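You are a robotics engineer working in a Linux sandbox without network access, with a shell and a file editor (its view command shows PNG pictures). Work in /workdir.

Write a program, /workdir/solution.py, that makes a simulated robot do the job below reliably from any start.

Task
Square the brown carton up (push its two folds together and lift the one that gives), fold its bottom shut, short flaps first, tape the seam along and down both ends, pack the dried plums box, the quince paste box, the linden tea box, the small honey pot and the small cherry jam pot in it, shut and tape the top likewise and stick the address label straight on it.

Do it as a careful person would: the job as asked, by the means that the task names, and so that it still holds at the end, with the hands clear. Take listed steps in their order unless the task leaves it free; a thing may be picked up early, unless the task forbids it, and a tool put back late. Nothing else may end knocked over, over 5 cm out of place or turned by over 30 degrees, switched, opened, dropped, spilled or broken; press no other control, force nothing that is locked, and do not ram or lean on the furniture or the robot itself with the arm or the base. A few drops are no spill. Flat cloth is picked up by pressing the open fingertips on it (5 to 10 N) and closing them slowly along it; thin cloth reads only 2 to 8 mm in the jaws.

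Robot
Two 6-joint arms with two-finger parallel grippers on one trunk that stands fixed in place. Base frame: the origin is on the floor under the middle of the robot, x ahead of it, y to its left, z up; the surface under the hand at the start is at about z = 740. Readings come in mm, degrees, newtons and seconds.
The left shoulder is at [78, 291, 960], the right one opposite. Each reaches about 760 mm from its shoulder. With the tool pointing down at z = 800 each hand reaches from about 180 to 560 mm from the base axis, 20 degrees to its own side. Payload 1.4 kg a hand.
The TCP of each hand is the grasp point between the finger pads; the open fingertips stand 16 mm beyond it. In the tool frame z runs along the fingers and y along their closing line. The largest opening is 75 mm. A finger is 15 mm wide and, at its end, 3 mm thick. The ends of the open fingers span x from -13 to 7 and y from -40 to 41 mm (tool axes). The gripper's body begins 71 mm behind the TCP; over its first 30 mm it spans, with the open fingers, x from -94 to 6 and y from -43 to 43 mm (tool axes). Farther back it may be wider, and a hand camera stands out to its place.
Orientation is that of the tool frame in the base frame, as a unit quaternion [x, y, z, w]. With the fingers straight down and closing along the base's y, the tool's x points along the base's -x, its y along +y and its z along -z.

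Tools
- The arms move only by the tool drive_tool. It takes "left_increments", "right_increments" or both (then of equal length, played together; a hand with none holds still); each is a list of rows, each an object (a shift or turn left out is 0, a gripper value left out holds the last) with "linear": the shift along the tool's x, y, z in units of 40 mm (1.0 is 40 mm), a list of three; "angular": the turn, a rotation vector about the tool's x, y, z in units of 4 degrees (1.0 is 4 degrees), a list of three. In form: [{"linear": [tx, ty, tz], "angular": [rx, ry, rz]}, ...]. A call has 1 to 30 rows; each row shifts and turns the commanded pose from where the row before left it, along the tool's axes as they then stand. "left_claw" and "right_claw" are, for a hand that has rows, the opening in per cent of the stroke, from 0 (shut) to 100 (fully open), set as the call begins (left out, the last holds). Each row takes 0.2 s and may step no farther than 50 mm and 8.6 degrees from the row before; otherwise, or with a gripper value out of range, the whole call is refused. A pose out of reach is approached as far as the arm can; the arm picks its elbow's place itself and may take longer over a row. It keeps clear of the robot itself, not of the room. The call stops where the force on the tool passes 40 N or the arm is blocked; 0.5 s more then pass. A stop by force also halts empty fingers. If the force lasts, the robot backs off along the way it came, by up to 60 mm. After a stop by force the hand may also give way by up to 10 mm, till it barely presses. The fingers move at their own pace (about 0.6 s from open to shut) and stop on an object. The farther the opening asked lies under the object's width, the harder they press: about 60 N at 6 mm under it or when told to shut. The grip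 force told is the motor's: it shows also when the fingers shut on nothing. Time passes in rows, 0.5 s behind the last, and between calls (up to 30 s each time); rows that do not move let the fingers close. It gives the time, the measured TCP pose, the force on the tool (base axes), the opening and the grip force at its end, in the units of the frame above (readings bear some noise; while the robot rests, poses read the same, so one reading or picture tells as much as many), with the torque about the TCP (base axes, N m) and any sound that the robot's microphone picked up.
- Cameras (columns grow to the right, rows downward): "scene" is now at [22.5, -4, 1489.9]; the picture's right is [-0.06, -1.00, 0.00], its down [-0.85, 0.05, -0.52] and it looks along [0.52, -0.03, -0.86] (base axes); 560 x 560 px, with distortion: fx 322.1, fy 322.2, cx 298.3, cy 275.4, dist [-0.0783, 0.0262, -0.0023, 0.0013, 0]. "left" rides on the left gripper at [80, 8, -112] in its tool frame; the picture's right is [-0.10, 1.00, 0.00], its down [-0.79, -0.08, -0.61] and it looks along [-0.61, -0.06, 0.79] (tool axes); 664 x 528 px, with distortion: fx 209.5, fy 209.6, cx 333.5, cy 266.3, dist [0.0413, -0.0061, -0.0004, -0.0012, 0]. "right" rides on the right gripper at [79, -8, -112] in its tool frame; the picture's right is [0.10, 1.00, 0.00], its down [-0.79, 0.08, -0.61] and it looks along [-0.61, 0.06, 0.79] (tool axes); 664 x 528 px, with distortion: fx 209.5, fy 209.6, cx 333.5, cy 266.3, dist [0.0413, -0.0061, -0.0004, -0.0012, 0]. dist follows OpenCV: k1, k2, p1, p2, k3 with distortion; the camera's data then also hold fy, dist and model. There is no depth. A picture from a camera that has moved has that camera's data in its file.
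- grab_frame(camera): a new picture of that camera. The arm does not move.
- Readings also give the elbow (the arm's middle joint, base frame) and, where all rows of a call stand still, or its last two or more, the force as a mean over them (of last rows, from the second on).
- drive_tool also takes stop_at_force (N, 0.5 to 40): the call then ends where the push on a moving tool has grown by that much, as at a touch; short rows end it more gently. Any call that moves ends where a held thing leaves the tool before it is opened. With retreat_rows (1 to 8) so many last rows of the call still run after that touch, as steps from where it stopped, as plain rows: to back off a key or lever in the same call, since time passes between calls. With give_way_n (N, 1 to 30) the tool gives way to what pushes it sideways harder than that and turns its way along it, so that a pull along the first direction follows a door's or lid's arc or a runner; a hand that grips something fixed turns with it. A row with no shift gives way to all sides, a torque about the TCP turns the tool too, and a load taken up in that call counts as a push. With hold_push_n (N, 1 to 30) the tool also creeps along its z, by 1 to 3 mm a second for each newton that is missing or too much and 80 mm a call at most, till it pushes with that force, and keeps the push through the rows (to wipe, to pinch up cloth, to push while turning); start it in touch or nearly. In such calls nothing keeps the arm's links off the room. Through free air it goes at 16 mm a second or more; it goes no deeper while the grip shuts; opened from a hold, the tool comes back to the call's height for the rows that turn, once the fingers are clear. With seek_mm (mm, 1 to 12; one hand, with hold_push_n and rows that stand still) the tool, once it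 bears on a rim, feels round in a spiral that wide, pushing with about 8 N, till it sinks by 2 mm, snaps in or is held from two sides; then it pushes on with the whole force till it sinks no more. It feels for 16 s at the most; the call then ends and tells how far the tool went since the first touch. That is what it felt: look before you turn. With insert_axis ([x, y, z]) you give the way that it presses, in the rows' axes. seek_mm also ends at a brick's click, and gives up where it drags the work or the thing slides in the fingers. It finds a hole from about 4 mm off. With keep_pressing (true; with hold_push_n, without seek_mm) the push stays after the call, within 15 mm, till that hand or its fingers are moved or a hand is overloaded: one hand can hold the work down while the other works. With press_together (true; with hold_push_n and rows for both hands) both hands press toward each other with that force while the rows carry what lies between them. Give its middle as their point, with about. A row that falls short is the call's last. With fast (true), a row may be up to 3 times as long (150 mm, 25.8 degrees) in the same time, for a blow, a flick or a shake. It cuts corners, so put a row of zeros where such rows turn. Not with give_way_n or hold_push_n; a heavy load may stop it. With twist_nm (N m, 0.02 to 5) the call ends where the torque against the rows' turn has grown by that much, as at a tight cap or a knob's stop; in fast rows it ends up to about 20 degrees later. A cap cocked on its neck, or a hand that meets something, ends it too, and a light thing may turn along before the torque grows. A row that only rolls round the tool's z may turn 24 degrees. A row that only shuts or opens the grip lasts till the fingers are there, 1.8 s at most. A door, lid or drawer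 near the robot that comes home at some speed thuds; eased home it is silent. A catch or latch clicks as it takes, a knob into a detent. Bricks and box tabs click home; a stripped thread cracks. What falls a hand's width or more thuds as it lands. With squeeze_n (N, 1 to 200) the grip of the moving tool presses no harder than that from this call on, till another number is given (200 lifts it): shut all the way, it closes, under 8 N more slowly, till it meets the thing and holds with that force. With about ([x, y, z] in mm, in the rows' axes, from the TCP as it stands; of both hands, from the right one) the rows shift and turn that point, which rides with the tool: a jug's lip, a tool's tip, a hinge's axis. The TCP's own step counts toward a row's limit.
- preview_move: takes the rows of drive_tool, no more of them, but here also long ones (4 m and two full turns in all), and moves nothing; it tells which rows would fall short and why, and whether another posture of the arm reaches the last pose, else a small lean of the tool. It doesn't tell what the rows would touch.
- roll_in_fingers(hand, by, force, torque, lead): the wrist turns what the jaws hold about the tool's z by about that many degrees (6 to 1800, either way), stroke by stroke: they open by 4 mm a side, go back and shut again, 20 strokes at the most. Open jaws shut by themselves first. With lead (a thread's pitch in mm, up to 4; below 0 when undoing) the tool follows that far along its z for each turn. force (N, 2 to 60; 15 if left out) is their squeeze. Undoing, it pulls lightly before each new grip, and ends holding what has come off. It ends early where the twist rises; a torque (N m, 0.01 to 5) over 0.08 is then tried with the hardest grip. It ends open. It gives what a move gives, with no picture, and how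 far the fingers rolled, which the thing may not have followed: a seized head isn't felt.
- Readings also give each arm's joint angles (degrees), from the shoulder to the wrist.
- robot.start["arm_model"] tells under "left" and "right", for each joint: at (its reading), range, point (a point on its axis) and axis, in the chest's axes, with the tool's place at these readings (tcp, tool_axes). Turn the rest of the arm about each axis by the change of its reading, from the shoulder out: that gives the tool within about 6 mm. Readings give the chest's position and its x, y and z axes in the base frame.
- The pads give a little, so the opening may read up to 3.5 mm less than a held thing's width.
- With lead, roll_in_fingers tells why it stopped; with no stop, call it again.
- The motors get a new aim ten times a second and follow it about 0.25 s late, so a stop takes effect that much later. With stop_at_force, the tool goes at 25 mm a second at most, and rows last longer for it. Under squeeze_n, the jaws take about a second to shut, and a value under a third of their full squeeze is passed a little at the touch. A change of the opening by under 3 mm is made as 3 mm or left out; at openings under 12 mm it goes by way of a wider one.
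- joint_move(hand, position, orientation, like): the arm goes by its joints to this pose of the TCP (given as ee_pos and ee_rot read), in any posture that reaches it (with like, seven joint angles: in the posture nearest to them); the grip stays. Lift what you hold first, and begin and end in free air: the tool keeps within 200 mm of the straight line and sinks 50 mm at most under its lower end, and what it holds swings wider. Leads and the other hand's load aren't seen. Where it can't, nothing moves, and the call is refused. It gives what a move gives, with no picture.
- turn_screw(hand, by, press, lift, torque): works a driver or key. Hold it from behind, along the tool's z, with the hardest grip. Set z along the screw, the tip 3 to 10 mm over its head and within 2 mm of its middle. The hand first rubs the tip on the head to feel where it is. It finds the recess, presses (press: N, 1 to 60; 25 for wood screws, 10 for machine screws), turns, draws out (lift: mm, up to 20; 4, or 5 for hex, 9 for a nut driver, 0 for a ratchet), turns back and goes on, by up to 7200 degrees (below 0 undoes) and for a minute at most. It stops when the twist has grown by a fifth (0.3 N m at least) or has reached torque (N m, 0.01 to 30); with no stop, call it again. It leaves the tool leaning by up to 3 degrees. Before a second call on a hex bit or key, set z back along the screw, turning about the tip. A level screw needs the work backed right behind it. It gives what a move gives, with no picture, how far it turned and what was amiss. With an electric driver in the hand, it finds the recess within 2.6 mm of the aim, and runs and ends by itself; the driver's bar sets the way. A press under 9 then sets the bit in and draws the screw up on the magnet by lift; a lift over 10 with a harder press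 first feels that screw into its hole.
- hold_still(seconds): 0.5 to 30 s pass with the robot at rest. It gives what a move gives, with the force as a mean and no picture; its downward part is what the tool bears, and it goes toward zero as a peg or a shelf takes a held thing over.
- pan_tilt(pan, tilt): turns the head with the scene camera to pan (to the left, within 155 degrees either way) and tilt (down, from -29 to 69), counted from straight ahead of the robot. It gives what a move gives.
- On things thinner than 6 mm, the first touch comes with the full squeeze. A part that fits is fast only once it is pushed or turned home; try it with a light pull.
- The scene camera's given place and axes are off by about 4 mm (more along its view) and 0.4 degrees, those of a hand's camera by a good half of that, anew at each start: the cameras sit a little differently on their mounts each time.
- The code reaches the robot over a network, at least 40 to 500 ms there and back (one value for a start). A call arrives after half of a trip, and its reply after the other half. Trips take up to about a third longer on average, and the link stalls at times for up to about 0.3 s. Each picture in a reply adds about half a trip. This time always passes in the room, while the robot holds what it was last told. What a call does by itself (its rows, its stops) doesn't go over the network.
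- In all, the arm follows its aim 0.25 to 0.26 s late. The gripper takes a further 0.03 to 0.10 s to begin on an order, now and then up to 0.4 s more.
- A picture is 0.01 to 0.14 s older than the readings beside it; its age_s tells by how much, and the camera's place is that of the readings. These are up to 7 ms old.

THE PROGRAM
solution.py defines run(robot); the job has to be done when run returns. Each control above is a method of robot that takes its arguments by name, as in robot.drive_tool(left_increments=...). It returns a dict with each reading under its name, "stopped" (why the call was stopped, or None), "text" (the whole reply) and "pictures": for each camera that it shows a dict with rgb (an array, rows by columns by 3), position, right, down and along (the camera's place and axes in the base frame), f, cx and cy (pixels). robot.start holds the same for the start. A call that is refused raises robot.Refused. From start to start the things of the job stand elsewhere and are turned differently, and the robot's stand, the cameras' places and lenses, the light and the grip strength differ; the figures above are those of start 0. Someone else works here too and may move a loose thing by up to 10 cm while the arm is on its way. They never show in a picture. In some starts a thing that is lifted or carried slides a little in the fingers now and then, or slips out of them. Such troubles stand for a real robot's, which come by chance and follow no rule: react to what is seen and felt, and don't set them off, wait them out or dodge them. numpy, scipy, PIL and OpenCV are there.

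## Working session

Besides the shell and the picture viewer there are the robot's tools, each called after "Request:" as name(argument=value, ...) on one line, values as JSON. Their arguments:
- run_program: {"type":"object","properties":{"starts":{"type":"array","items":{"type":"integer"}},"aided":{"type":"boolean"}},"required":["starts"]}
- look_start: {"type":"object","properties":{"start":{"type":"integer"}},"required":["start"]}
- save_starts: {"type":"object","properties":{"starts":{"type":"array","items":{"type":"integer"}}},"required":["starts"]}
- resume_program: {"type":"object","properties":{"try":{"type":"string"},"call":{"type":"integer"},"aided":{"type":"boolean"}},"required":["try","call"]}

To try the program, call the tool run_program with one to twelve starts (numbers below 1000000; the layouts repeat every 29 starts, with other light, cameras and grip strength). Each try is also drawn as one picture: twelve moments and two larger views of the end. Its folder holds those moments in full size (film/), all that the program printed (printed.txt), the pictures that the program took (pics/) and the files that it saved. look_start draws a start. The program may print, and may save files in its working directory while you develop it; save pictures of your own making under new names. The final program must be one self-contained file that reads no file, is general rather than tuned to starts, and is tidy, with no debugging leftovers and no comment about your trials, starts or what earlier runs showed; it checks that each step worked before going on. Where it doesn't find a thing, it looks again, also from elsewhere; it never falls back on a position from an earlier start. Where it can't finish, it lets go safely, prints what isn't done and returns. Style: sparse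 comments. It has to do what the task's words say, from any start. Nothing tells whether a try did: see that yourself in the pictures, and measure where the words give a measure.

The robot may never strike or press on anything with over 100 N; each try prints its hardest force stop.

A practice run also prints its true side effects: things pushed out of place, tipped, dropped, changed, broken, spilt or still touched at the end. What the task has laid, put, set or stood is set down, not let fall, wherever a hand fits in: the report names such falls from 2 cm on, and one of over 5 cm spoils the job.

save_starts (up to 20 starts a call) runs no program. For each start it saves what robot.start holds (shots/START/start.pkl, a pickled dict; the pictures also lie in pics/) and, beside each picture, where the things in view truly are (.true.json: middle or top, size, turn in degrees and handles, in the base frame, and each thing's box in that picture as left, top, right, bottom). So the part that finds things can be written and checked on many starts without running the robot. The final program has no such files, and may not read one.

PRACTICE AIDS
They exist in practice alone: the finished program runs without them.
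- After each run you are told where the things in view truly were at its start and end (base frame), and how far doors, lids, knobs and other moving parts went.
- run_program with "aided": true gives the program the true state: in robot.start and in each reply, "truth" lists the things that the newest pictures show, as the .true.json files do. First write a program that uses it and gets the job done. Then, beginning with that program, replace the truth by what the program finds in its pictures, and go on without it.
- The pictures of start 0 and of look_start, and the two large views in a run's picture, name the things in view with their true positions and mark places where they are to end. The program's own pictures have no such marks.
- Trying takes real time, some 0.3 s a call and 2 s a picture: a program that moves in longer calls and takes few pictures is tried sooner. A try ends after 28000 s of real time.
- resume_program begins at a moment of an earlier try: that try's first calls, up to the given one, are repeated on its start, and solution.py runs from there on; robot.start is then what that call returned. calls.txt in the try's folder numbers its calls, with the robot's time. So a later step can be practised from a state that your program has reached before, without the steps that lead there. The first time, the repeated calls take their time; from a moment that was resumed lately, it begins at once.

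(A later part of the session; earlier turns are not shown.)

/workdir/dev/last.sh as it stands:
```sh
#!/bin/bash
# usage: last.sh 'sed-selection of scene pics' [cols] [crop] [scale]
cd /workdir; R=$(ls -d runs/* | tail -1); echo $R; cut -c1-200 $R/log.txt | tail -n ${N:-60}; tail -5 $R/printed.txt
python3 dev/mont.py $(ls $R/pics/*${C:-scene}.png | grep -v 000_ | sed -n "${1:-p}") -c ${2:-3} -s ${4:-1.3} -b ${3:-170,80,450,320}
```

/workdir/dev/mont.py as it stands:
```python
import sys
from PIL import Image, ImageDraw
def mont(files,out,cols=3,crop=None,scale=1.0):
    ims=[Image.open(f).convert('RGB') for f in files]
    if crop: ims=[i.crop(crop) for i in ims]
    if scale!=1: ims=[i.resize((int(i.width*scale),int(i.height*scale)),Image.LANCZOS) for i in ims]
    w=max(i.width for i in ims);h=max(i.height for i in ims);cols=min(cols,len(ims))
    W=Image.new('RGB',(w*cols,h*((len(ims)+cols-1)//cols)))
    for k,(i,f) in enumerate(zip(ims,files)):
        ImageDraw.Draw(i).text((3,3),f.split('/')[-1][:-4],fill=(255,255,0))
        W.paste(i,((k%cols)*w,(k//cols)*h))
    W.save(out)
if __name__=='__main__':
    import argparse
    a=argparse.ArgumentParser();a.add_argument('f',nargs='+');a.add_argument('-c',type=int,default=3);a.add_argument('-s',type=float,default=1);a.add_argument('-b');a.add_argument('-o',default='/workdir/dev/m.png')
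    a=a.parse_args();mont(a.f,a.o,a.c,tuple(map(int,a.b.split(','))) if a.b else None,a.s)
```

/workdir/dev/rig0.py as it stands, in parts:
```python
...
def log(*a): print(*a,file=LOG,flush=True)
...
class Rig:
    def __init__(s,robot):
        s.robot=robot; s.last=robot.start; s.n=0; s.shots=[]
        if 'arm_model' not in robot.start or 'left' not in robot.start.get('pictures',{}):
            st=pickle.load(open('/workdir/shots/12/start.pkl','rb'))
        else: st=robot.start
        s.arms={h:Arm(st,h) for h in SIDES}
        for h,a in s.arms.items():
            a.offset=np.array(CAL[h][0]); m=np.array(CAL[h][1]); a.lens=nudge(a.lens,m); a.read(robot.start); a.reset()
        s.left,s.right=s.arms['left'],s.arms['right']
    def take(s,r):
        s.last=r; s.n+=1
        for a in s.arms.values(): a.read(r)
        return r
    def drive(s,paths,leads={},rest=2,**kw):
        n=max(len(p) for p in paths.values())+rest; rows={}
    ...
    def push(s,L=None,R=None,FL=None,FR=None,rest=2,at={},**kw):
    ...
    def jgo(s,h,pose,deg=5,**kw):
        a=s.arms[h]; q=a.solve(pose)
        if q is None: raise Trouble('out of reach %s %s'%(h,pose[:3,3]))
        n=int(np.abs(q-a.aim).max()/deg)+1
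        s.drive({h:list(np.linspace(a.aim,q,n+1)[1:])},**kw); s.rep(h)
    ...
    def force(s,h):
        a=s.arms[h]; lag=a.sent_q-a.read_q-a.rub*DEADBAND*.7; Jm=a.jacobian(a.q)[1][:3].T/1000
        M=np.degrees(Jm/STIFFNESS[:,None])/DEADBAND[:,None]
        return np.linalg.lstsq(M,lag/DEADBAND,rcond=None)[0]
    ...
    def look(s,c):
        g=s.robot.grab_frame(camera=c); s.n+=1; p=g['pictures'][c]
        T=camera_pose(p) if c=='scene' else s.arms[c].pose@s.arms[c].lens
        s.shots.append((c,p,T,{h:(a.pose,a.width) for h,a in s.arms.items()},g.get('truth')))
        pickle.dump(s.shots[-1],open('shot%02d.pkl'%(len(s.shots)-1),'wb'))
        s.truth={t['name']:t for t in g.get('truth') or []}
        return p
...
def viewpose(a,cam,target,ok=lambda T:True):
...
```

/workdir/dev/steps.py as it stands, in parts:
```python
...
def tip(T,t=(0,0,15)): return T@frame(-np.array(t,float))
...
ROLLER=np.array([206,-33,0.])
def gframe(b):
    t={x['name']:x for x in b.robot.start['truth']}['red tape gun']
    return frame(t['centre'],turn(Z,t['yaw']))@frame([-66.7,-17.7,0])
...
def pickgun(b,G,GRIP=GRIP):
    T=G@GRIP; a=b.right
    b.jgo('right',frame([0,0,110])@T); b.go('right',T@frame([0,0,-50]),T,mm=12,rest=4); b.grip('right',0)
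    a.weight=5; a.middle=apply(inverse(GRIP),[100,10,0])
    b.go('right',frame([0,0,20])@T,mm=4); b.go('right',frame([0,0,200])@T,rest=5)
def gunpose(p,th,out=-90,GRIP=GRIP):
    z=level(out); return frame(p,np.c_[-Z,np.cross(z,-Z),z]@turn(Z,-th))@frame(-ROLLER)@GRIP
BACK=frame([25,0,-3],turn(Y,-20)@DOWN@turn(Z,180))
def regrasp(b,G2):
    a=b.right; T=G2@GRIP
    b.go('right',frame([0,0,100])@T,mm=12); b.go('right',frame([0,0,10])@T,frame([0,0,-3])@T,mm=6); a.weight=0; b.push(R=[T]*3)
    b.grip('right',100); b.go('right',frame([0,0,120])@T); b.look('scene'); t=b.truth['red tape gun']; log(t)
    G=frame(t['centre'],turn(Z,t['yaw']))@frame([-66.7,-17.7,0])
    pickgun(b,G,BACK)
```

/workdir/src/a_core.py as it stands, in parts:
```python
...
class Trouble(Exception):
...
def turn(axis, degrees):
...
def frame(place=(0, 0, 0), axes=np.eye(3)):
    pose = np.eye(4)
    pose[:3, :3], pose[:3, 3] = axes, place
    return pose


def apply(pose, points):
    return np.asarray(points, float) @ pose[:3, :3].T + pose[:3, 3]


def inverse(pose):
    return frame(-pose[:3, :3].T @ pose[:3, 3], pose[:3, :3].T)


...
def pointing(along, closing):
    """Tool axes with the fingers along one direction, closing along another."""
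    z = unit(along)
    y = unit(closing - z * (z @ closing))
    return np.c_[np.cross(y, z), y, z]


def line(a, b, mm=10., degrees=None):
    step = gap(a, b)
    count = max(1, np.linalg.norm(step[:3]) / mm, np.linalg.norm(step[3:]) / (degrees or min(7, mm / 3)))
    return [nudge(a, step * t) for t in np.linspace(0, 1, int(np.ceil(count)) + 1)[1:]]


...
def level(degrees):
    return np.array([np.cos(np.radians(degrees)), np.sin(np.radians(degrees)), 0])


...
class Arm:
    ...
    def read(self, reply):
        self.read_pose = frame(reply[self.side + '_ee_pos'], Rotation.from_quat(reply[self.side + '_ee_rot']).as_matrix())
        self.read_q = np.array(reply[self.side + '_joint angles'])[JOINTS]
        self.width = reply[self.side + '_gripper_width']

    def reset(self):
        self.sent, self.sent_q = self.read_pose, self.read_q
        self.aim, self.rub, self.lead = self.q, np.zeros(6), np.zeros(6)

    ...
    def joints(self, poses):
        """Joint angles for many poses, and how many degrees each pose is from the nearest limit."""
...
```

```bash
cd /workdir && C=left dev/last.sh 'p' 4 150,40,510,300 1
```

```text
runs/017_start12
1 right at [ 401.  -361.   874.6] err [-1.  -0.4 -1.5  0.1  0.4 -0.1] F [0.1 0.3 0.6] w 75.1 lag [ 0.3 -1.2  0.8 -0.9 -0.8  0.5] q [-13.   2. 132.  13.  82. -12.]
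2 right at [ 399.8 -360.8  764.8] err [-2.2 -0.2 -1.3 -0.3  0.2 -0.1] F [ 0.2  0.  -0.2] w 75.1 lag [ 0.1  0.9 -1.2 -0.5  0.3  0.5] q [-12.  22. 141. -17.  82. -12.]
3 right grip 21.8 59.7
4 right at [ 406.5 -362.   787.4] err [ 4.5 -1.4  1.3 -0.7 -1.3  0. ] F [-2.4  0.6 10.8] w 21.8 lag [ 0.1 -2.5 -2.1 -2.8 -0.7  0.8] q [-12.  18. 140. -13.  82. -12.]
5 right at [ 407.1 -361.9  969. ] err [ 5.1 -1.3  2.9 -0.6 -1.1 -0.2] F [-0.3  0.3  7.5] w 21.8 lag [-0.  -2.4 -2.  -3.5 -0.8  0.7] q [-12.  -5. 116.  33.  82. -12.]
6 right at [ 332.1 -344.1  866.1] err [-3.3 -2.1  0.1 -0.8  0.7  0.3] F [ 0.5 -0.5  8.2] w 21.8 lag [ 0.2  0.1 -1.9  0.3  4.3  1.1] q [  4.   7. 125.  49. 126.  92.]
7 right at [ 332.7 -344.5  765.7] err [-2.8 -2.5  2.7 -1.   0.7  0.2] F [ 1.3 -1.4  4.4] w 21.8 lag [ 0.1  0.4  0.3 -2.1  4.1  0.8] q [  4.  23. 134.  25. 126.  92.]
8 right at [ 332.5 -343.8  766. ] err [-2.9 -1.8 -0.  -0.8  0.7  0.1] F [ 0.2  0.1 -0.6] w 21.8 lag [ 0.1 -1.1  0.1  0.2  0.   0.6] q [  4.  23. 134.  25. 126.  92.]
9 right grip 74.8 0.1
10 right at [ 334.8 -343.5  885.9] err [-0.6 -1.5 -0.1 -0.8  0.3 -0.1] F [ 0.   0.3 -0. ] w 74.8 lag [ 0.1 -1.1 -0.7  0.4  0.   0.2] q [  4.   6. 122.  54. 126.  92.]
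{'name': 'red tape gun', 'centre': [358.0, -396.0, 769.0], 'size': [307.0, 125.0, 58.0], 'yaw': -87.0, 'tilt': 0, 'foot_top_z': [740.0, 798.0], 'handles': [[336.0, -304.0, 769.0]]}
13 right at [ 337.3 -354.8  873.5] err [-0.9  0.4 -2.5  0.   0.5 -0. ] F [ 0.2 -0.3 -0.5] w 74.8 lag [ 0.1  0.4  0.6 -0.7 -0.7 -0.7] q [  9.  10. 125.  48. 110. -84.]
14 right at [ 335.4 -354.7  764.6] err [-2.8  0.5 -1.4  0.2  0.3  0.1] F [ 0.1 -0.5 -0.2] w 74.8 lag [-0.2  0.9  0.2 -0.5  0.3 -0.5] q [  9.  28. 134.  21. 110. -84.]
15 right grip 22.0 59.9
16 right at [ 337.2 -355.3  785.3] err [-1.  -0.1 -0.7 -0.3  0.8  0.2] F [ 0.7 -1.2  6.9] w 21.8 lag [-0.3 -2.2 -0.9  0.3  5.  -0.4] q [  9.  24. 132.  26. 110. -84.]
17 right at [ 335.4 -355.8  966.2] err [-2.8 -0.6  0.2 -0.3  1.1  0.1] F [ 0.9 -0.8  7.1] w 21.8 lag [-0.2 -2.  -1.5  0.2  4.9 -0.4] q [  9.   2. 111.  70. 110. -84.]
18 right at [ 452.2 -124.2 1088. ] err [ 1.9  1.8  6.5  0.2 -1.1  0.2] F [ 0.2 -0.2  4.9] w 21.8 lag [ 0.  -2.4 -0.4 -6.6 -0.9 -0.5] q [ 20. -12. 120.   1.  73. -27.]
19 left at [440.1 -50.9 853.5] err [0.8 2.5 0.8 0.1 0.1 0.5] F [-0.1 -1.4 -0.9] w 75.1 lag [ 0.5  1.2 -1.  -0.6 -0.8 -0.8] q [ 30.  43.  86.  26.  36. -78.]
20 right at [ 451.7 -122.9  976.8] err [ 1.4  3.2  5.3  0.1 -0.8  0.3] F [ 0.8 -0.2  4.7] w 21.8 lag [-0.1 -0.5 -0.3 -6.9 -0.8 -0.7] q [ 20.  -4. 140. -27.  73. -27.]
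   roller [ 474.2 -146.2  795.6] [-0.6, -0.6, -0.3]
22 right at [ 451.9 -122.8  950.8] err [ 1.5  3.2  5.4  0.3 -0.9  0.4] F [ 0.3 -0.5  5. ] w 21.8 lag [-0.1 -0.5 -0.3 -6.8 -0.7 -0.7] q [ 20.   0. 143. -34.  73. -27.]
   roller [ 474.6 -145.5  769.7] [-0.2, -0.2, -0.9]
24 right at [ 447.9 -123.9  942.2] err [-2.4  2.1 -3.2  0.3  0.7  0.2] F [-1.  -1.  -0.2] w 21.8 lag [-0.1  1.   0.8  0.6 -0.6  0.3] q [ 20.   0. 144. -34.  73. -27.]
   roller [ 465.6 -146.8  760.5] [-2.6, 0.2, 4.3]
26 right at [ 423.6 -100.2  942.7] err [ 1.6 -2.5 -2.7 -0.7  0.2 -0.7] F [-5.  -2.2  2.4] w 21.8 lag [ 0.3 -1.   1.3  0.2  0.1  1.1] q [ 28.  -3. 146. -34.  81. -25.]
   roller [ 442.5 -126.7  761.6] [4.3, 0.7, -0.8]
28 right at [387.7 -64.3 944.1] err [ 1.  -2.  -1.4 -0.3 -0.  -0.4] F [-4.1 -2.1  1.5] w 21.8 lag [ 0.4 -0.9  1.   0.7  0.5  0.8] q [ 38.  -5. 149. -35.  91. -21.]
   roller [407.4 -89.3 762.8] [4.3, 2.1, 0.6]
30 right at [378.  -51.8 979.3] err [ 5.5 -3.6  2.9 -0.1 -1.4 -1.2] F [-7.  -3.5  7.8] w 21.8 lag [ 0.7 -2.5 -2.3 -4.   0.5 -0.1] q [ 42. -11. 145. -26.  96. -20.]
   roller [401.5 -76.4 798.5] [1.6, -1.3, -10.0]
32 right at [419.4 -92.4 978.5] err [ 1.6  1.   2.4  0.5 -1.   0.3] F [-0.3 -0.3  3.9] w 21.8 lag [-0.2 -0.6 -2.6 -3.5 -0.9  0.2] q [ 22.  -7. 140. -22.  69.  -8.]
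   roller [396.9 -69.8 797.3] [-6.3, -1.3, -5.7]
34 right at [ 459.8 -135.8  953.8] err [-0.3  0.  -0.1  0.3  0.1 -0. ] F [-0.5 -0.1  5. ] w 21.8 lag [-0.1 -0.5 -2.1 -4.5 -2.3  1. ] q [  7.   7. 132. -23.  48.   4.]
   roller [391.7 -71.4 795.5] [-6.1, 0.9, -3.5]
36 right at [ 493.  -169.6  912.8] err [-1.6  0.8  0.3  0.4  0.3  0.2] F [-1.1 -0.4  4.8] w 21.8 lag [-0.2 -0.4 -1.9 -2.7 -2.9  2. ] q [ -2.  25. 123. -29.  33.  18.]
   roller [389.8 -71.1 796.5] [-6.0, 0.2, -1.7]
38 right at [ 487.2 -163.4  906.2] err [-0.  -0.4  1.5  0.2  0.5 -0.1] F [-0.7  0.2  5.5] w 21.8 lag [ 0.3 -0.2  0.2 -3.7 -3.1  2.4] q [ -2.  27. 124. -33.  32.  23.]
   roller [377.3 -58.1 802.9] [-0.4, -1.1, -1.6]
40 right at [ 477.1 -155.7  919.9] err [  3.9  -6.8 -14.8  -2.1   0.7  -1.9] F [-2.9  0.6  8.1] w 21.8 lag [ 0.6 -3.5 -0.2 -2.8 -3.6  4.8] q [ -0.  21. 126. -30.  36.  23.]
   roller [370.1 -51.1 812.8] [6.0, -2.5, -10.2]
```

View /workdir/dev/m.png

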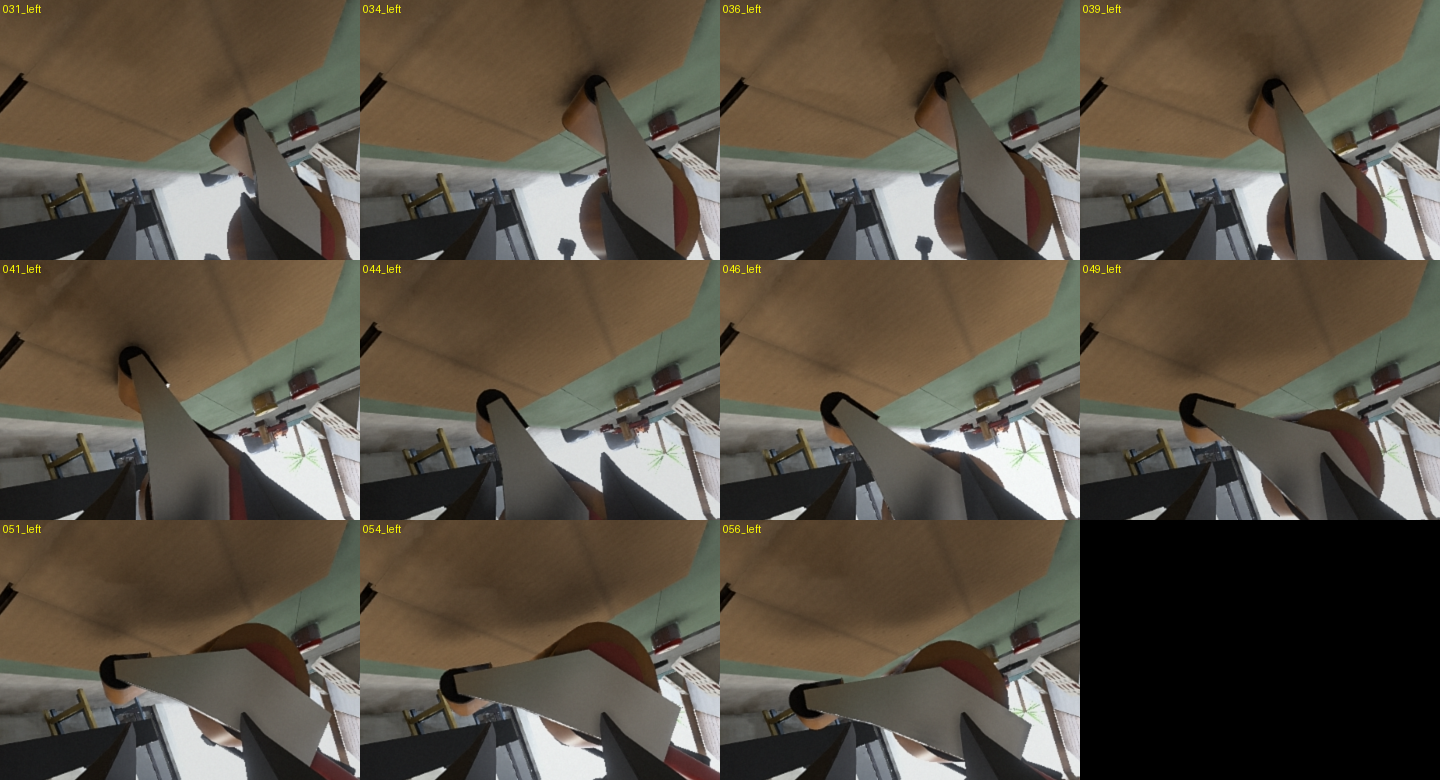

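```bash
cd /workdir && python3 - <<'E'
import cv2,numpy as np
R='runs/017_start12/pics/'
ims=[]
for n,(x,y) in(('031',(395,175)),('039',(345,145)),('041',(290,150)),('049',(275,190)),('044',(290,195)),('054',(255,200))):
    im=cv2.imread(R+n+'_left.png')[y-50:y+50,x-60:x+60][::-1,::-1]
    im=(255*(im/255)**.6).astype(np.uint8)
    ims.append(cv2.resize(im,None,fx=4,fy=4,interpolation=cv2.INTER_CUBIC))
cv2.imwrite('dev/m.png',np.vstack([np.hstack(ims[:3]),np.hstack(ims[3:])]))
E
```

```text
(no output)
```

View /workdir/dev/m.png

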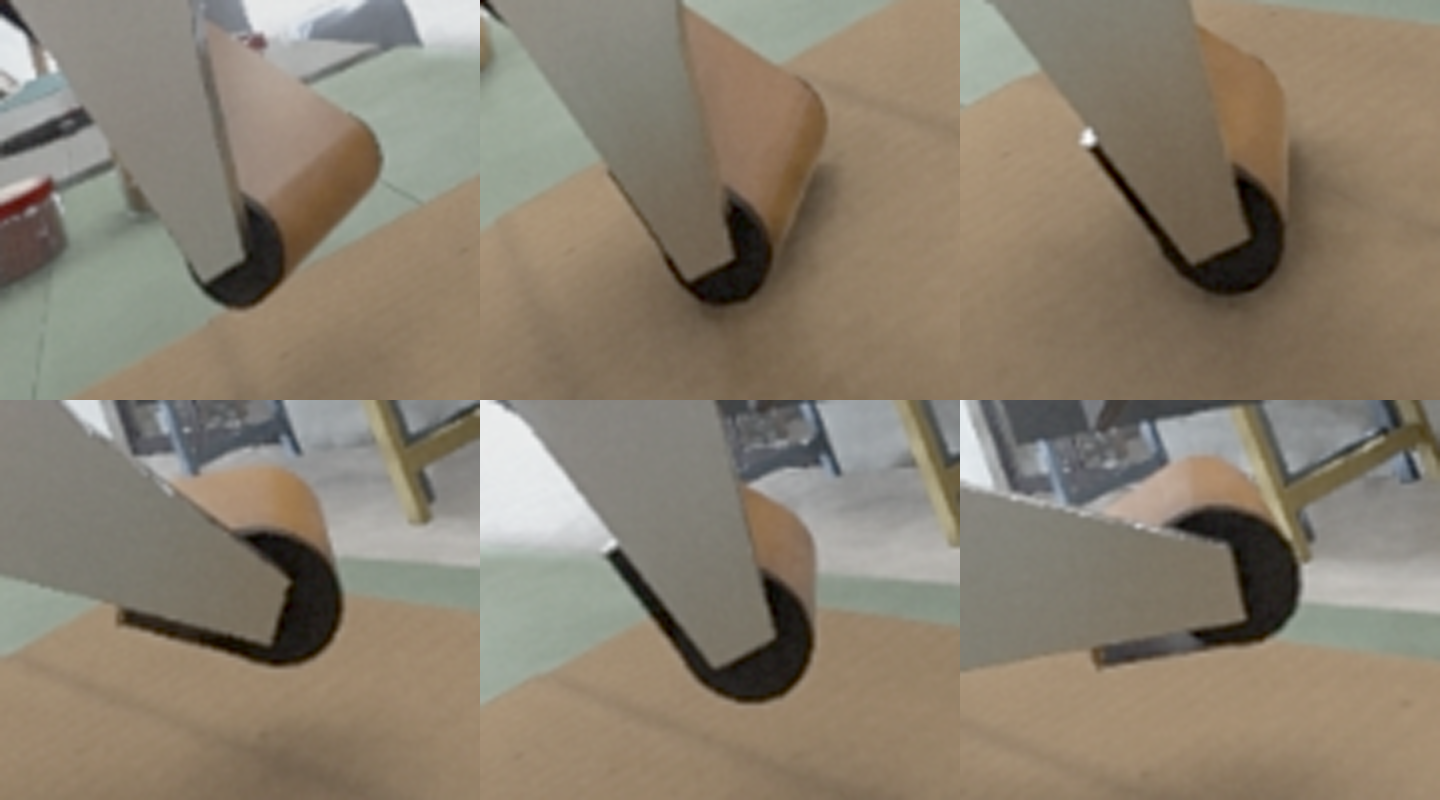

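```bash
cd /workdir && sed -n 25,33p runs/017_start12/calls.txt | cut -c1-100; cat > solution.py <<'E'
import sys; sys.path.insert(0,'/workdir/dev')
from steps import *
def run(robot):
    b=Rig(robot); b.quiet=True
    b.right.weight=4.2; b.right.middle=apply(inverse(BACK),[100,10,0])
    robot.joint_move(hand='right',position=(b.right.read_pose[:3,3]+[0,0,15]).tolist(),orientation=robot.start['right_ee_rot']); b.take(robot.hold_still(seconds=.5)); b.right.reset()
    at={'right':apply(inverse(BACK),ROLLER)}
    C=np.array([470,-150,0]); s=level(135)
    def to(u,z,th,F=0,mm=8,look=False):
        b.push(R=line(b.right.goal,gunpose(C+s*u+Z*z,th,-135,BACK),mm),FR=-Z*F,at=at,rest=4)
        log('   roller',th,F,apply(b.right.pose,at['right']),b.force('right'))
        if look: b.look('left')
    for th,F in((-20,14),(-55,10),(5,10),(28,10)):
        to(0,790,th); to(0,763,th); to(0,763,th,F,look=True); to(70,763,th,F,look=True); to(90,790,th,look=True)
E
```

```text
25 76.8 s grab_frame
26 79.9 s drive_tool
27 80.2 s grab_frame
28 83.5 s drive_tool
29 83.8 s grab_frame
30 86.9 s drive_tool
31 87.2 s grab_frame
32 90.7 s drive_tool
33 91.1 s grab_frame
```

```bash
cd /workdir && python3 - <<'E'
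s=open('dev/rig0.py').read()
s=s.replace("        s.left,s.right=s.arms['left'],s.arms['right']\n","""        s.mem={}
        if robot.start['time']>0:
            import glob
            for f in sorted(glob.glob('/workdir/runs/*/state.pkl'))[::-1]:
                rec=[r for r in pickle.load(open(f,'rb')) if abs(r[0]-robot.start['time'])<.06 and np.allclose(r[1],list(robot.start['left_ee_pos'])+list(robot.start['right_ee_pos']),atol=.5)]
                if rec: s.arms,s.mem=pickle.loads(rec[-1][2]); log('resumed',f); break
            else: raise Trouble('no state')
        s.left,s.right=s.arms['left'],s.arms['right']
    states=[]
    def keep(s,r):
        s.states.append((r['time'],list(r['left_ee_pos'])+list(r['right_ee_pos']),pickle.dumps((s.arms,s.mem)))); pickle.dump(s.states,open('state.pkl','wb'))
""")
s=s.replace("        for a in s.arms.values(): a.read(r)\n","        for a in s.arms.values(): a.read(r)\n        s.keep(r)\n")
open('dev/rig0.py','w').write(s)
E
sed -i 's/a.weight=5;/a.weight=4.2;/' dev/steps.py
cat > solution.py <<'E'
import sys; sys.path.insert(0,'/workdir/dev')
from steps import *
def run(robot):
    b=Rig(robot); b.quiet=True
    pickgun(b,gframe(b))
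    regrasp(b,frame([335,-330,769],turn(Z,-88)))
    at={'right':apply(inverse(BACK),ROLLER)}
    C=np.array([470,-150,0]); s=level(135)
    def to(u,z,th,F=0,mm=8,look=False):
        b.push(R=line(b.right.goal,gunpose(C+s*u+Z*z,th,-135,BACK),mm),FR=-Z*F,at=at,rest=4)
        log(b.n,'   roller',th,F,apply(b.right.pose,at['right']),b.force('right'))
        if look: b.look('left')
    b.jgo('right',gunpose(C+Z*900,-20,-135,BACK),deg=4,rest=5)
    b.jgo('left',viewpose(b.left,np.array([500,70,850.]),C+s*50+Z*760,lambda T:T[2,3]>800))
    for th,F in((-20,14),(-55,10),(5,10),(28,10)):
        to(0,790,th); to(0,763,th); to(0,763,th,F,look=True); to(70,763,th,F,look=True); to(90,790,th,look=True)
E
```

```text
(no output)
```

Request:
run_program(starts=[12], aided=true)

```text
start 12: the program ran to its end; ended at 141 s after 52 calls; force stops 0; side effects: sk tape gun is still touched; picture: runs/018_start12/film.png
truly, at the start (base frame, mm): brown carton middle [440.0, 25.0, 742.0], turned -90.0 degrees; dried plums box middle [327.0, 244.0, 758.0], turned 77.0 degrees; brown carton inside top [395.0, 25.0, 818.0], turned -90.0 degrees; quince paste box middle [357.0, 420.0, 754.0], turned -6.0 degrees; linden tea box middle [530.0, 435.0, 760.0], turned -176.0 degrees; small honey pot middle [483.0, -488.0, 761.0], turned 83.0 degrees; small cherry jam pot middle [563.0, -473.0, 761.0], turned 130.0 degrees; address label middle [550.0, 240.0, 815.0], turned -90.0 degrees; red tape gun middle [456.0, -341.0, 769.0], turned 2.0 degrees; brown carton left bottom flap middle [355.0, 60.0, 748.0], turned to 0.0 degrees (shut 90.0, open 0.0); brown carton front bottom flap middle [351.0, 25.0, 742.0], turned to 0.0 degrees (shut 90.0, open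 0.0); brown carton left wall middle [440.0, 60.0, 748.0], turned to 2.0 degrees (shut 90.0, open 0.0); brown carton right bottom flap middle [355.0, -160.0, 744.0], turned to -0.0 degrees (shut 90.0, open 0.0); brown carton left top flap middle [525.0, 60.0, 748.0], turned to 0.0 degrees (shut 90.0, open 0.0); brown carton back bottom flap middle [351.0, -125.0, 751.0], turned to 0.0 degrees (shut 90.0, open 0.0); label feeder middle [576.0, 240.0, 777.0], turned -90.0 degrees
truly, at the end (base frame, mm): dried plums box middle [327.0, 244.0, 758.0], turned 77.0 degrees; brown carton inside top [395.0, 25.0, 818.0], turned -90.0 degrees; quince paste box middle [357.0, 420.0, 754.0], turned -6.0 degrees; linden tea box middle [530.0, 435.0, 760.0], turned -176.0 degrees; small honey pot middle [483.0, -488.0, 761.0], turned 83.0 degrees; small cherry jam pot middle [563.0, -473.0, 761.0], turned 130.0 degrees; address label middle [550.0, 240.0, 815.0], turned -90.0 degrees; red tape gun middle [482.0, -170.0, 890.0], turned 137.0 degrees; brown carton back wall middle [440.0, -125.0, 751.0], turned to 178.0 degrees (shut 90.0, open 0.0); brown carton back top flap middle [529.0, -125.0, 751.0], turned to 0.0 degrees (shut 90.0, open 0.0); brown carton back bottom flap middle [351.0, -125.0, 751.0], turned to 0.0 degrees (shut 90.0, open 0.0); brown carton left wall middle [440.0, 60.0, 748.0], turned to 2.0 degrees (shut 90.0, open 0.0); brown carton front top flap middle [529.0, 25.0, 742.0], turned to 0.0 degrees (shut 90.0, open 0.0); brown carton front bottom flap middle [351.0, 25.0, 742.0], turned to -0.0 degrees (shut 90.0, open 0.0); brown carton left top flap middle [525.0, 60.0, 748.0], turned to 0.0 degrees (shut 90.0, open 0.0); brown carton left bottom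 flap middle [355.0, 60.0, 748.0], turned to 0.0 degrees (shut 90.0, open 0.0)
truly, parts that move: brown carton left bottom flap turns from 90 (shut) to 0 (open) degrees: 0 at the start, 0 to 0 on the way, 0 at the end; brown carton front bottom flap turns from 90 (shut) to 0 (open) degrees: 0 at the start, 0 to 0 on the way, -0 at the end; brown carton left wall turns from 90 (shut) to 0 (open) degrees: 2 at the start, 2 to 2 on the way, 2 at the end; brown carton right bottom flap turns from 90 (shut) to 0 (open) degrees: -0 at the start, -0 to -0 on the way, 0 at the end; brown carton left top flap turns from 90 (shut) to 0 (open) degrees: 0 at the start, 0 to 0 on the way, 0 at the end; brown carton back bottom flap turns from 90 (shut) to 0 (open) degrees: 0 at the start, 0 to 0 on the way, 0 at the end; brown carton right wall turns from 90 (shut) to 0 (open) degrees: 2 at the start, 2 to 2 on the way, 2 at the end; brown carton back wall turns from 90 (shut) to 0 (open) degrees: 178 at the start, 178 to 178 on the way, 178 at the end
```

```bash
cd /workdir && C=left dev/last.sh 'p' 3 200,70,480,240 1.5
```

```text
runs/018_start12
1 right at [ 401.  -360.9  874.7] err [-1.  -0.3 -1.4  0.   0.5 -0.3] F [0.2 0.2 0.6] w 75.1
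3 right grip 21.8 59.7
9 right grip 74.8 0.1
{'name': 'red tape gun', 'centre': [358.0, -397.0, 769.0], 'size': [307.0, 125.0, 58.0], 'yaw': -88.0, 'tilt': 0, 'foot_top_z': [740.0, 798.0], 'handles': [[337.0, -304.0, 769.0]]}
13 right at [ 338.6 -356.5  873.6] err [-0.4 -0.6 -2.4  0.   0.1 -0.3] F [-0.1  1.1  1.1] w 74.8
15 right grip 21.8 59.9
18 right at [ 450.4 -125.4 1080.7] err [ 0.1  0.7 -0.7  0.2  0.4  0.3] F [1.5 0.7 3.9] w 21.8
19 left at [440.6 -51.9 843.4] err [ 0.7  1.5  2.5 -0.1 -0.2  0.1] F [ 0.2 -1.  -0.6] w 75.1
20    roller -20 0 [ 466.8 -147.4  788.4] [4.2 1.9 2.3]
21    roller -20 0 [ 469.  -146.9  763.1] [3.9 1.8 2.1]
22    roller -20 14 [ 461.6 -147.8  755.7] [ -0.1   0.6 -10.4]
24    roller -20 14 [ 421.8 -120.   757.6] [-1.   2.3 -9.8]
26    roller -20 0 [405.7 -88.8 786.9] [-3.3 -2.3  6.1]
28    roller -55 0 [ 475.9 -153.5  800.3] [-3.2 -0.5  3.7]
29    roller -55 0 [ 484.9 -145.4  790.5] [-1.1  0.5  0.1]
30    roller -55 10 [ 469.3 -140.7  762.3] [ 2.9  3.5 -9.7]
32    roller -55 10 [ 417.6 -140.   761.7] [ 0.2  7.4 -7.3]
34    roller -55 0 [ 398.8 -120.8  781. ] [-0.2  3.   5.1]
37    roller 5 0 [ 468.8 -150.4  788.5] [-0.1  0.3  3.3]
38    roller 5 0 [ 468.3 -149.7  764.1] [1.  0.7 3.7]
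39    roller 5 10 [ 462.9 -149.9  758.3] [ 4.6  1.5 -6.9]
41    roller 5 10 [ 428.9 -110.6  759.6] [ 4.   3.3 -7.9]
43    roller 5 0 [404.7 -87.1 786.9] [0.9 1.1 3. ]
45    roller 28 0 [ 467.2 -149.3  790.6] [-1.3 -0.3  4.4]
46    roller 28 0 [ 468.1 -149.5  764.9] [-0.9 -0.3  4.6]
47    roller 28 10 [ 469.  -153.6  757.3] [ 6.6  1.  -5.4]
49    roller 28 10 [ 429.3 -107.3  758.9] [ 7.1  3.5 -7.7]
51    roller 28 0 [404.  -86.3 787.6] [-0.5  0.2  3.8]
```

View /workdir/dev/m.png

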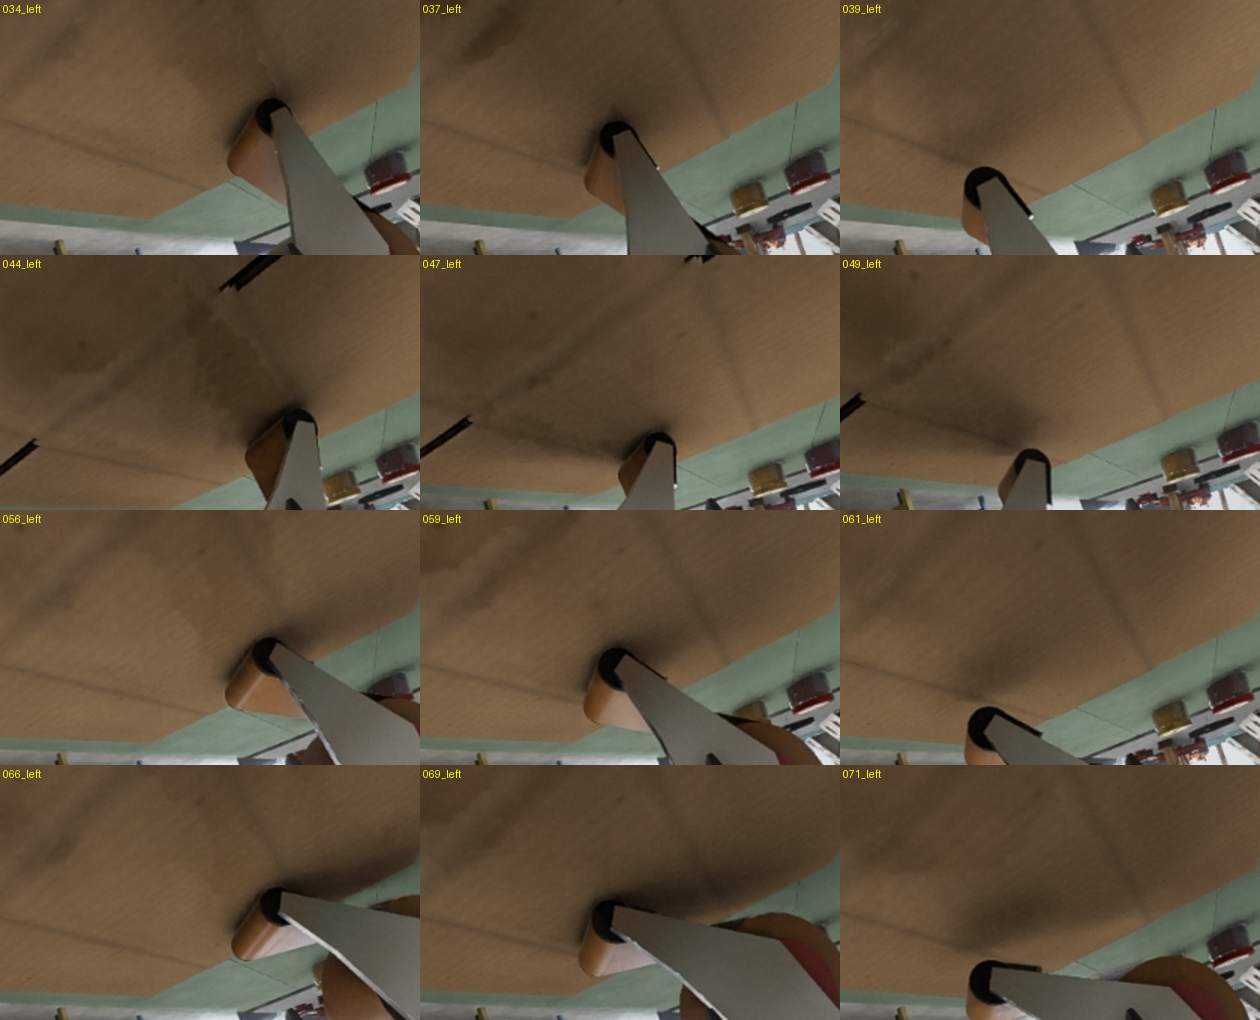

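```bash
cd /workdir && cat > solution.py <<'E'
import sys; sys.path.insert(0,'/workdir/dev')
from steps import *
def run(robot):
    b=Rig(robot); b.quiet=True
    at={'right':apply(inverse(BACK),ROLLER)}
    def to(p,th,out,F=0,mm=8,look=False):
        b.push(R=line(b.right.goal,gunpose(p,th,out,BACK),mm),FR=-Z*F,at=at,rest=4)
        log(b.n,'   roller',th,F,apply(b.right.pose,at['right']),b.force('right'))
        if look: b.look('left')
    for p,q,th,out in(([420,-100],[480,-160],0,-135),([440,-200],[440,-120],0,-180),([440,-120],[440,-200],20,-180),([440,-120],[440,-200],-40,-180)):
        to([*p,790],th,out); to([*p,763],th,out); to([*p,763],th,out,10); to([*q,763],th,out,10); to([*q,790],th,out,look=True)
E
```

```text
(no output)
```

Request:
resume_program(try="018_start12", call=19, aided=true)

```text
start 12: the program ran to its end; ended at 134 s after 25 calls; force stops 0; side effects: sk tape gun is still touched; picture: runs/019_start12/film.png
truly, at the start (base frame, mm): brown carton middle [440.0, 25.0, 742.0], turned -90.0 degrees; dried plums box middle [327.0, 244.0, 758.0], turned 77.0 degrees; brown carton inside top [395.0, 25.0, 818.0], turned -90.0 degrees; quince paste box middle [357.0, 420.0, 754.0], turned -6.0 degrees; linden tea box middle [530.0, 435.0, 760.0], turned -176.0 degrees; small honey pot middle [483.0, -488.0, 761.0], turned 83.0 degrees; small cherry jam pot middle [563.0, -473.0, 761.0], turned 130.0 degrees; address label middle [550.0, 240.0, 815.0], turned -90.0 degrees; red tape gun middle [456.0, -341.0, 769.0], turned 2.0 degrees; brown carton left bottom flap middle [355.0, 60.0, 748.0], turned to 0.0 degrees (shut 90.0, open 0.0); brown carton front bottom flap middle [351.0, 25.0, 742.0],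 turned to 0.0 degrees (shut 90.0, open 0.0); brown carton left wall middle [440.0, 60.0, 748.0], turned to 2.0 degrees (shut 90.0, open 0.0); brown carton right bottom flap middle [355.0, -160.0, 744.0], turned to -0.0 degrees (shut 90.0, open 0.0); brown carton left top flap middle [525.0, 60.0, 748.0], turned to 0.0 degrees (shut 90.0, open 0.0); brown carton back bottom flap middle [351.0, -125.0, 751.0], turned to 0.0 degrees (shut 90.0, open 0.0); label feeder middle [576.0, 240.0, 777.0], turned -90.0 degrees
truly, at the end (base frame, mm): dried plums box middle [327.0, 244.0, 758.0], turned 77.0 degrees; brown carton inside top [395.0, 22.0, 822.0], turned -90.0 degrees; small honey pot middle [483.0, -488.0, 761.0], turned 83.0 degrees; small cherry jam pot middle [563.0, -473.0, 761.0], turned 130.0 degrees; address label middle [550.0, 240.0, 815.0], turned -90.0 degrees; red tape gun middle [439.0, -189.0, 909.0], turned -91.0 degrees; brown carton back wall middle [440.0, -125.0, 750.0], turned to 178.0 degrees (shut 90.0, open 0.0); brown carton back top flap middle [529.0, -125.0, 750.0], turned to 0.0 degrees (shut 90.0, open 0.0); brown carton left wall middle [440.0, 60.0, 753.0], turned to 2.0 degrees (shut 90.0, open 0.0); brown carton front top flap middle [529.0, 25.0, 745.0], turned to -0.0 degrees (shut 90.0, open 0.0); brown carton back bottom flap middle [351.0, -125.0, 750.0], turned to 0.0 degrees (shut 90.0, open 0.0); brown carton front bottom flap middle [351.0, 25.0, 745.0], turned to -0.0 degrees (shut 90.0, open 0.0); brown carton left top flap middle [525.0, 60.0, 753.0], turned to 0.0 degrees (shut 90.0, open 0.0); brown carton left bottom flap middle [355.0, 60.0, 753.0], turned to 0.0 degrees (shut 90.0, open 0.0); label feeder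 middle [576.0, 240.0, 777.0], turned -90.0 degrees; leaflet middle [799.0, -50.0, 873.0], turned -90.0 degrees
truly, parts that move: brown carton left bottom flap turns from 90 (shut) to 0 (open) degrees: 0 at the start, 0 to 0 on the way, 0 at the end; brown carton front bottom flap turns from 90 (shut) to 0 (open) degrees: 0 at the start, 0 to 0 on the way, -0 at the end; brown carton left wall turns from 90 (shut) to 0 (open) degrees: 2 at the start, 2 to 2 on the way, 2 at the end; brown carton right bottom flap turns from 90 (shut) to 0 (open) degrees: -0 at the start, -0 to -0 on the way, -0 at the end; brown carton left top flap turns from 90 (shut) to 0 (open) degrees: 0 at the start, 0 to 0 on the way, 0 at the end; brown carton back bottom flap turns from 90 (shut) to 0 (open) degrees: 0 at the start, 0 to 0 on the way, 0 at the end; brown carton right wall turns from 90 (shut) to 0 (open) degrees: 2 at the start, 2 to 2 on the way, 2 at the end; brown carton back wall turns from 90 (shut) to 0 (open) degrees: 178 at the start, 178 to 178 on the way, 178 at the end
```

```bash
cd /workdir && C=left dev/last.sh 'p' 2 200,70,480,240 2
```

```text
runs/019_start12
resumed /workdir/runs/018_start12/state.pkl
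1    roller 0 0 [ 418.  -100.4  789.1] [-0.3 -0.5  5.2]
2    roller 0 0 [ 418.2 -100.1  761.9] [ 0.  -0.1  4.7]
3    roller 0 10 [ 415.4 -101.2  759.5] [ 4.7  2.5 -7.7]
4    roller 0 10 [ 461.1 -150.2  757.8] [ 5.9  1.  -7.6]
5    roller 0 0 [ 474.6 -154.7  784.9] [ 0.9 -0.3  3. ]
7    roller 0 0 [ 444.8 -199.4  792.8] [-5.5 -0.3  6.3]
8    roller 0 0 [ 440.3 -200.4  761.3] [-2.6 -0.1  5.4]
9    roller 0 10 [ 432.1 -201.5  754.2] [-5.4 -1.3 -2.3]
10    roller 0 10 [ 439.4 -138.9  757.2] [-3.5  0.6 -4.6]
11    roller 0 0 [ 442.6 -125.5  788.2] [-2.9  0.3  4.8]
13    roller 20 0 [ 439.4 -120.3  789.6] [-1.2  0.2  5.4]
14    roller 20 0 [ 438.  -118.3  762. ] [-0.7 -0.   4.7]
15    roller 20 10 [ 433.3 -120.   756.5] [-1.9 -2.  -5.1]
16    roller 20 10 [ 428.7 -195.7  754.1] [ 8.1 -1.3 -9.9]
17    roller 20 0 [ 438.2 -200.5  788. ] [-0.9  0.   4.5]
   TEXT ['right hand out of reach, approached as far as the arm can: row 10 (row 10: the arm would meet the other arm; short by 8.0 mm and 2.0 degrees)']
20    roller -40 0 [ 438.5 -154.7  776.2] [-39.    2.5  19. ]
21    roller -40 0 [ 448.5 -147.6  764.3] [-33.4   3.1  12.6]
22    roller -40 10 [ 454.  -142.5  761.3] [-26.1   6.2  -0.4]
23    roller -40 10 [ 486.4 -156.7  761.3] [-49.1   0.1   3.8]
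24    roller -40 0 [ 440.6 -216.4  759.2] [-61.    5.6  31.9]
```

View /workdir/dev/m.png

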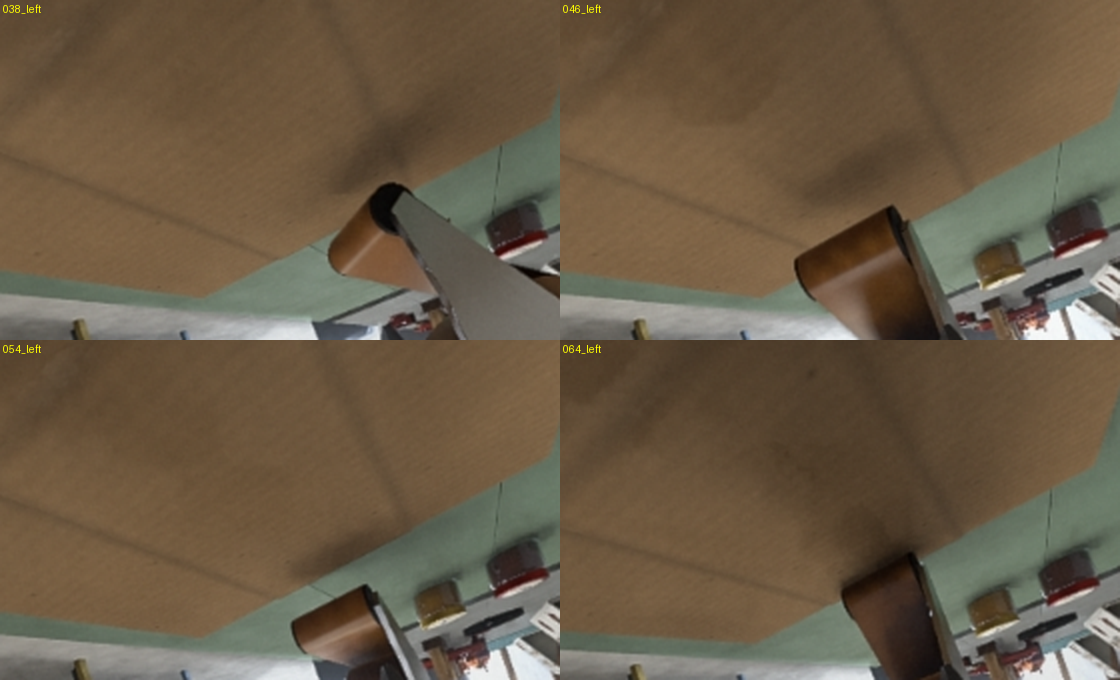

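```bash
cd /workdir
cat > /tmp/scan.py <<'E'
import sys; sys.path.insert(0,'/workdir/dev')
import os; os.chdir('/tmp')
from steps import *
st=pickle.load(open('/workdir/shots/12/start.pkl','rb'))
a=Arm(st,'left')
gs=range(-45,121,15)
print(' '*26,' '.join('%4d'%g for g in gs))
for face in (1,-1):
 for beta in ((20,35,50,65) if face==1 else (60,75)):
  for cx in (380,450):
   for z in (815,880):
    row=[]
    for g in gs:
        R=turn(Y,-g)@turn(X,-beta)@pointing(-Z,-X*face)
        if (R[:,0]@-Y)*face<0: R=R@turn(Z,180)
        q,room=a.joints(tip(frame([cx,110,z],R)))
        row.append('%4s'%('.' if room<-5 else '%.0f'%room))
    print('%-26s'%('face %d beta %d x %d z %d'%(face,beta,cx,z)),' '.join(row))
E
python3 /tmp/scan.py
```

```text
                            -45  -30  -15    0   15   30   45   60   75   90  105  120
face 1 beta 20 x 380 z 815    .   13   12   10    9    9   10    4    .    .    .    .
face 1 beta 20 x 380 z 880    .    1   12   10    9    9   10    7    .    .    .    .
face 1 beta 20 x 450 z 815    .   -5   14   13   12   12   14   17    .    .    .    .
face 1 beta 20 x 450 z 880    .    .   10   13   12   12   14   17    3    .    .    .
face 1 beta 35 x 380 z 815    2   18   16   15   15   15   16   -1    .    .    .    .
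face 1 beta 35 x 380 z 880    .   10   16   15   15   15   16    9    .    .    .    .
face 1 beta 35 x 450 z 815    .    6   18   17   17   17   18   16    .    .    .    .
face 1 beta 35 x 450 z 880    .   -4   18   17   17   17   18   20    4    .    .    .
face 1 beta 50 x 380 z 815   11   21   20   20   20   20   21    3    .    .    .    .
face 1 beta 50 x 380 z 880    2   19   20   20   20   20   21   16    .    .    .    .
face 1 beta 50 x 450 z 815    .   15   21   21   21   21   22   19   -4    .    .    .
face 1 beta 50 x 450 z 880    .    6   21   21   21   21   22   23    8    .    .    .
face 1 beta 65 x 380 z 815   20   20   21   21   21   22   22    9    .    .    .    .
face 1 beta 65 x 380 z 880   11   20   21   21   21   22   22   22    1    .    .    .
face 1 beta 65 x 450 z 815    4   21   21   21   21   22   22   22    5    .    .    .
face 1 beta 65 x 450 z 880   -3   15   21   21   21   22   22   22   15    .    .    .
face -1 beta 60 x 380 z 815    8   23   25   27   30   22   14    .    .    .    .    .
face -1 beta 60 x 380 z 880   -1   19   25   27   30   27   16    8    .    .    .    .
face -1 beta 60 x 450 z 815    .   14   25   27   29   32   31   10    .    .    .    .
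face -1 beta 60 x 450 z 880    .    3   25   27   29   32   32   24    0    .    .    .
face -1 beta 75 x 380 z 815    9    9   10   12   13   14   16    .    .    .    .    .
face -1 beta 75 x 380 z 880    9    9   10   12   13   14   16   14    .    .    .    .
face -1 beta 75 x 450 z 815    1   10   10   11   13   14   15   12    .    .    .    .
face -1 beta 75 x 450 z 880    .   10   10   11   13   14   15   15    4    .    .    .
```

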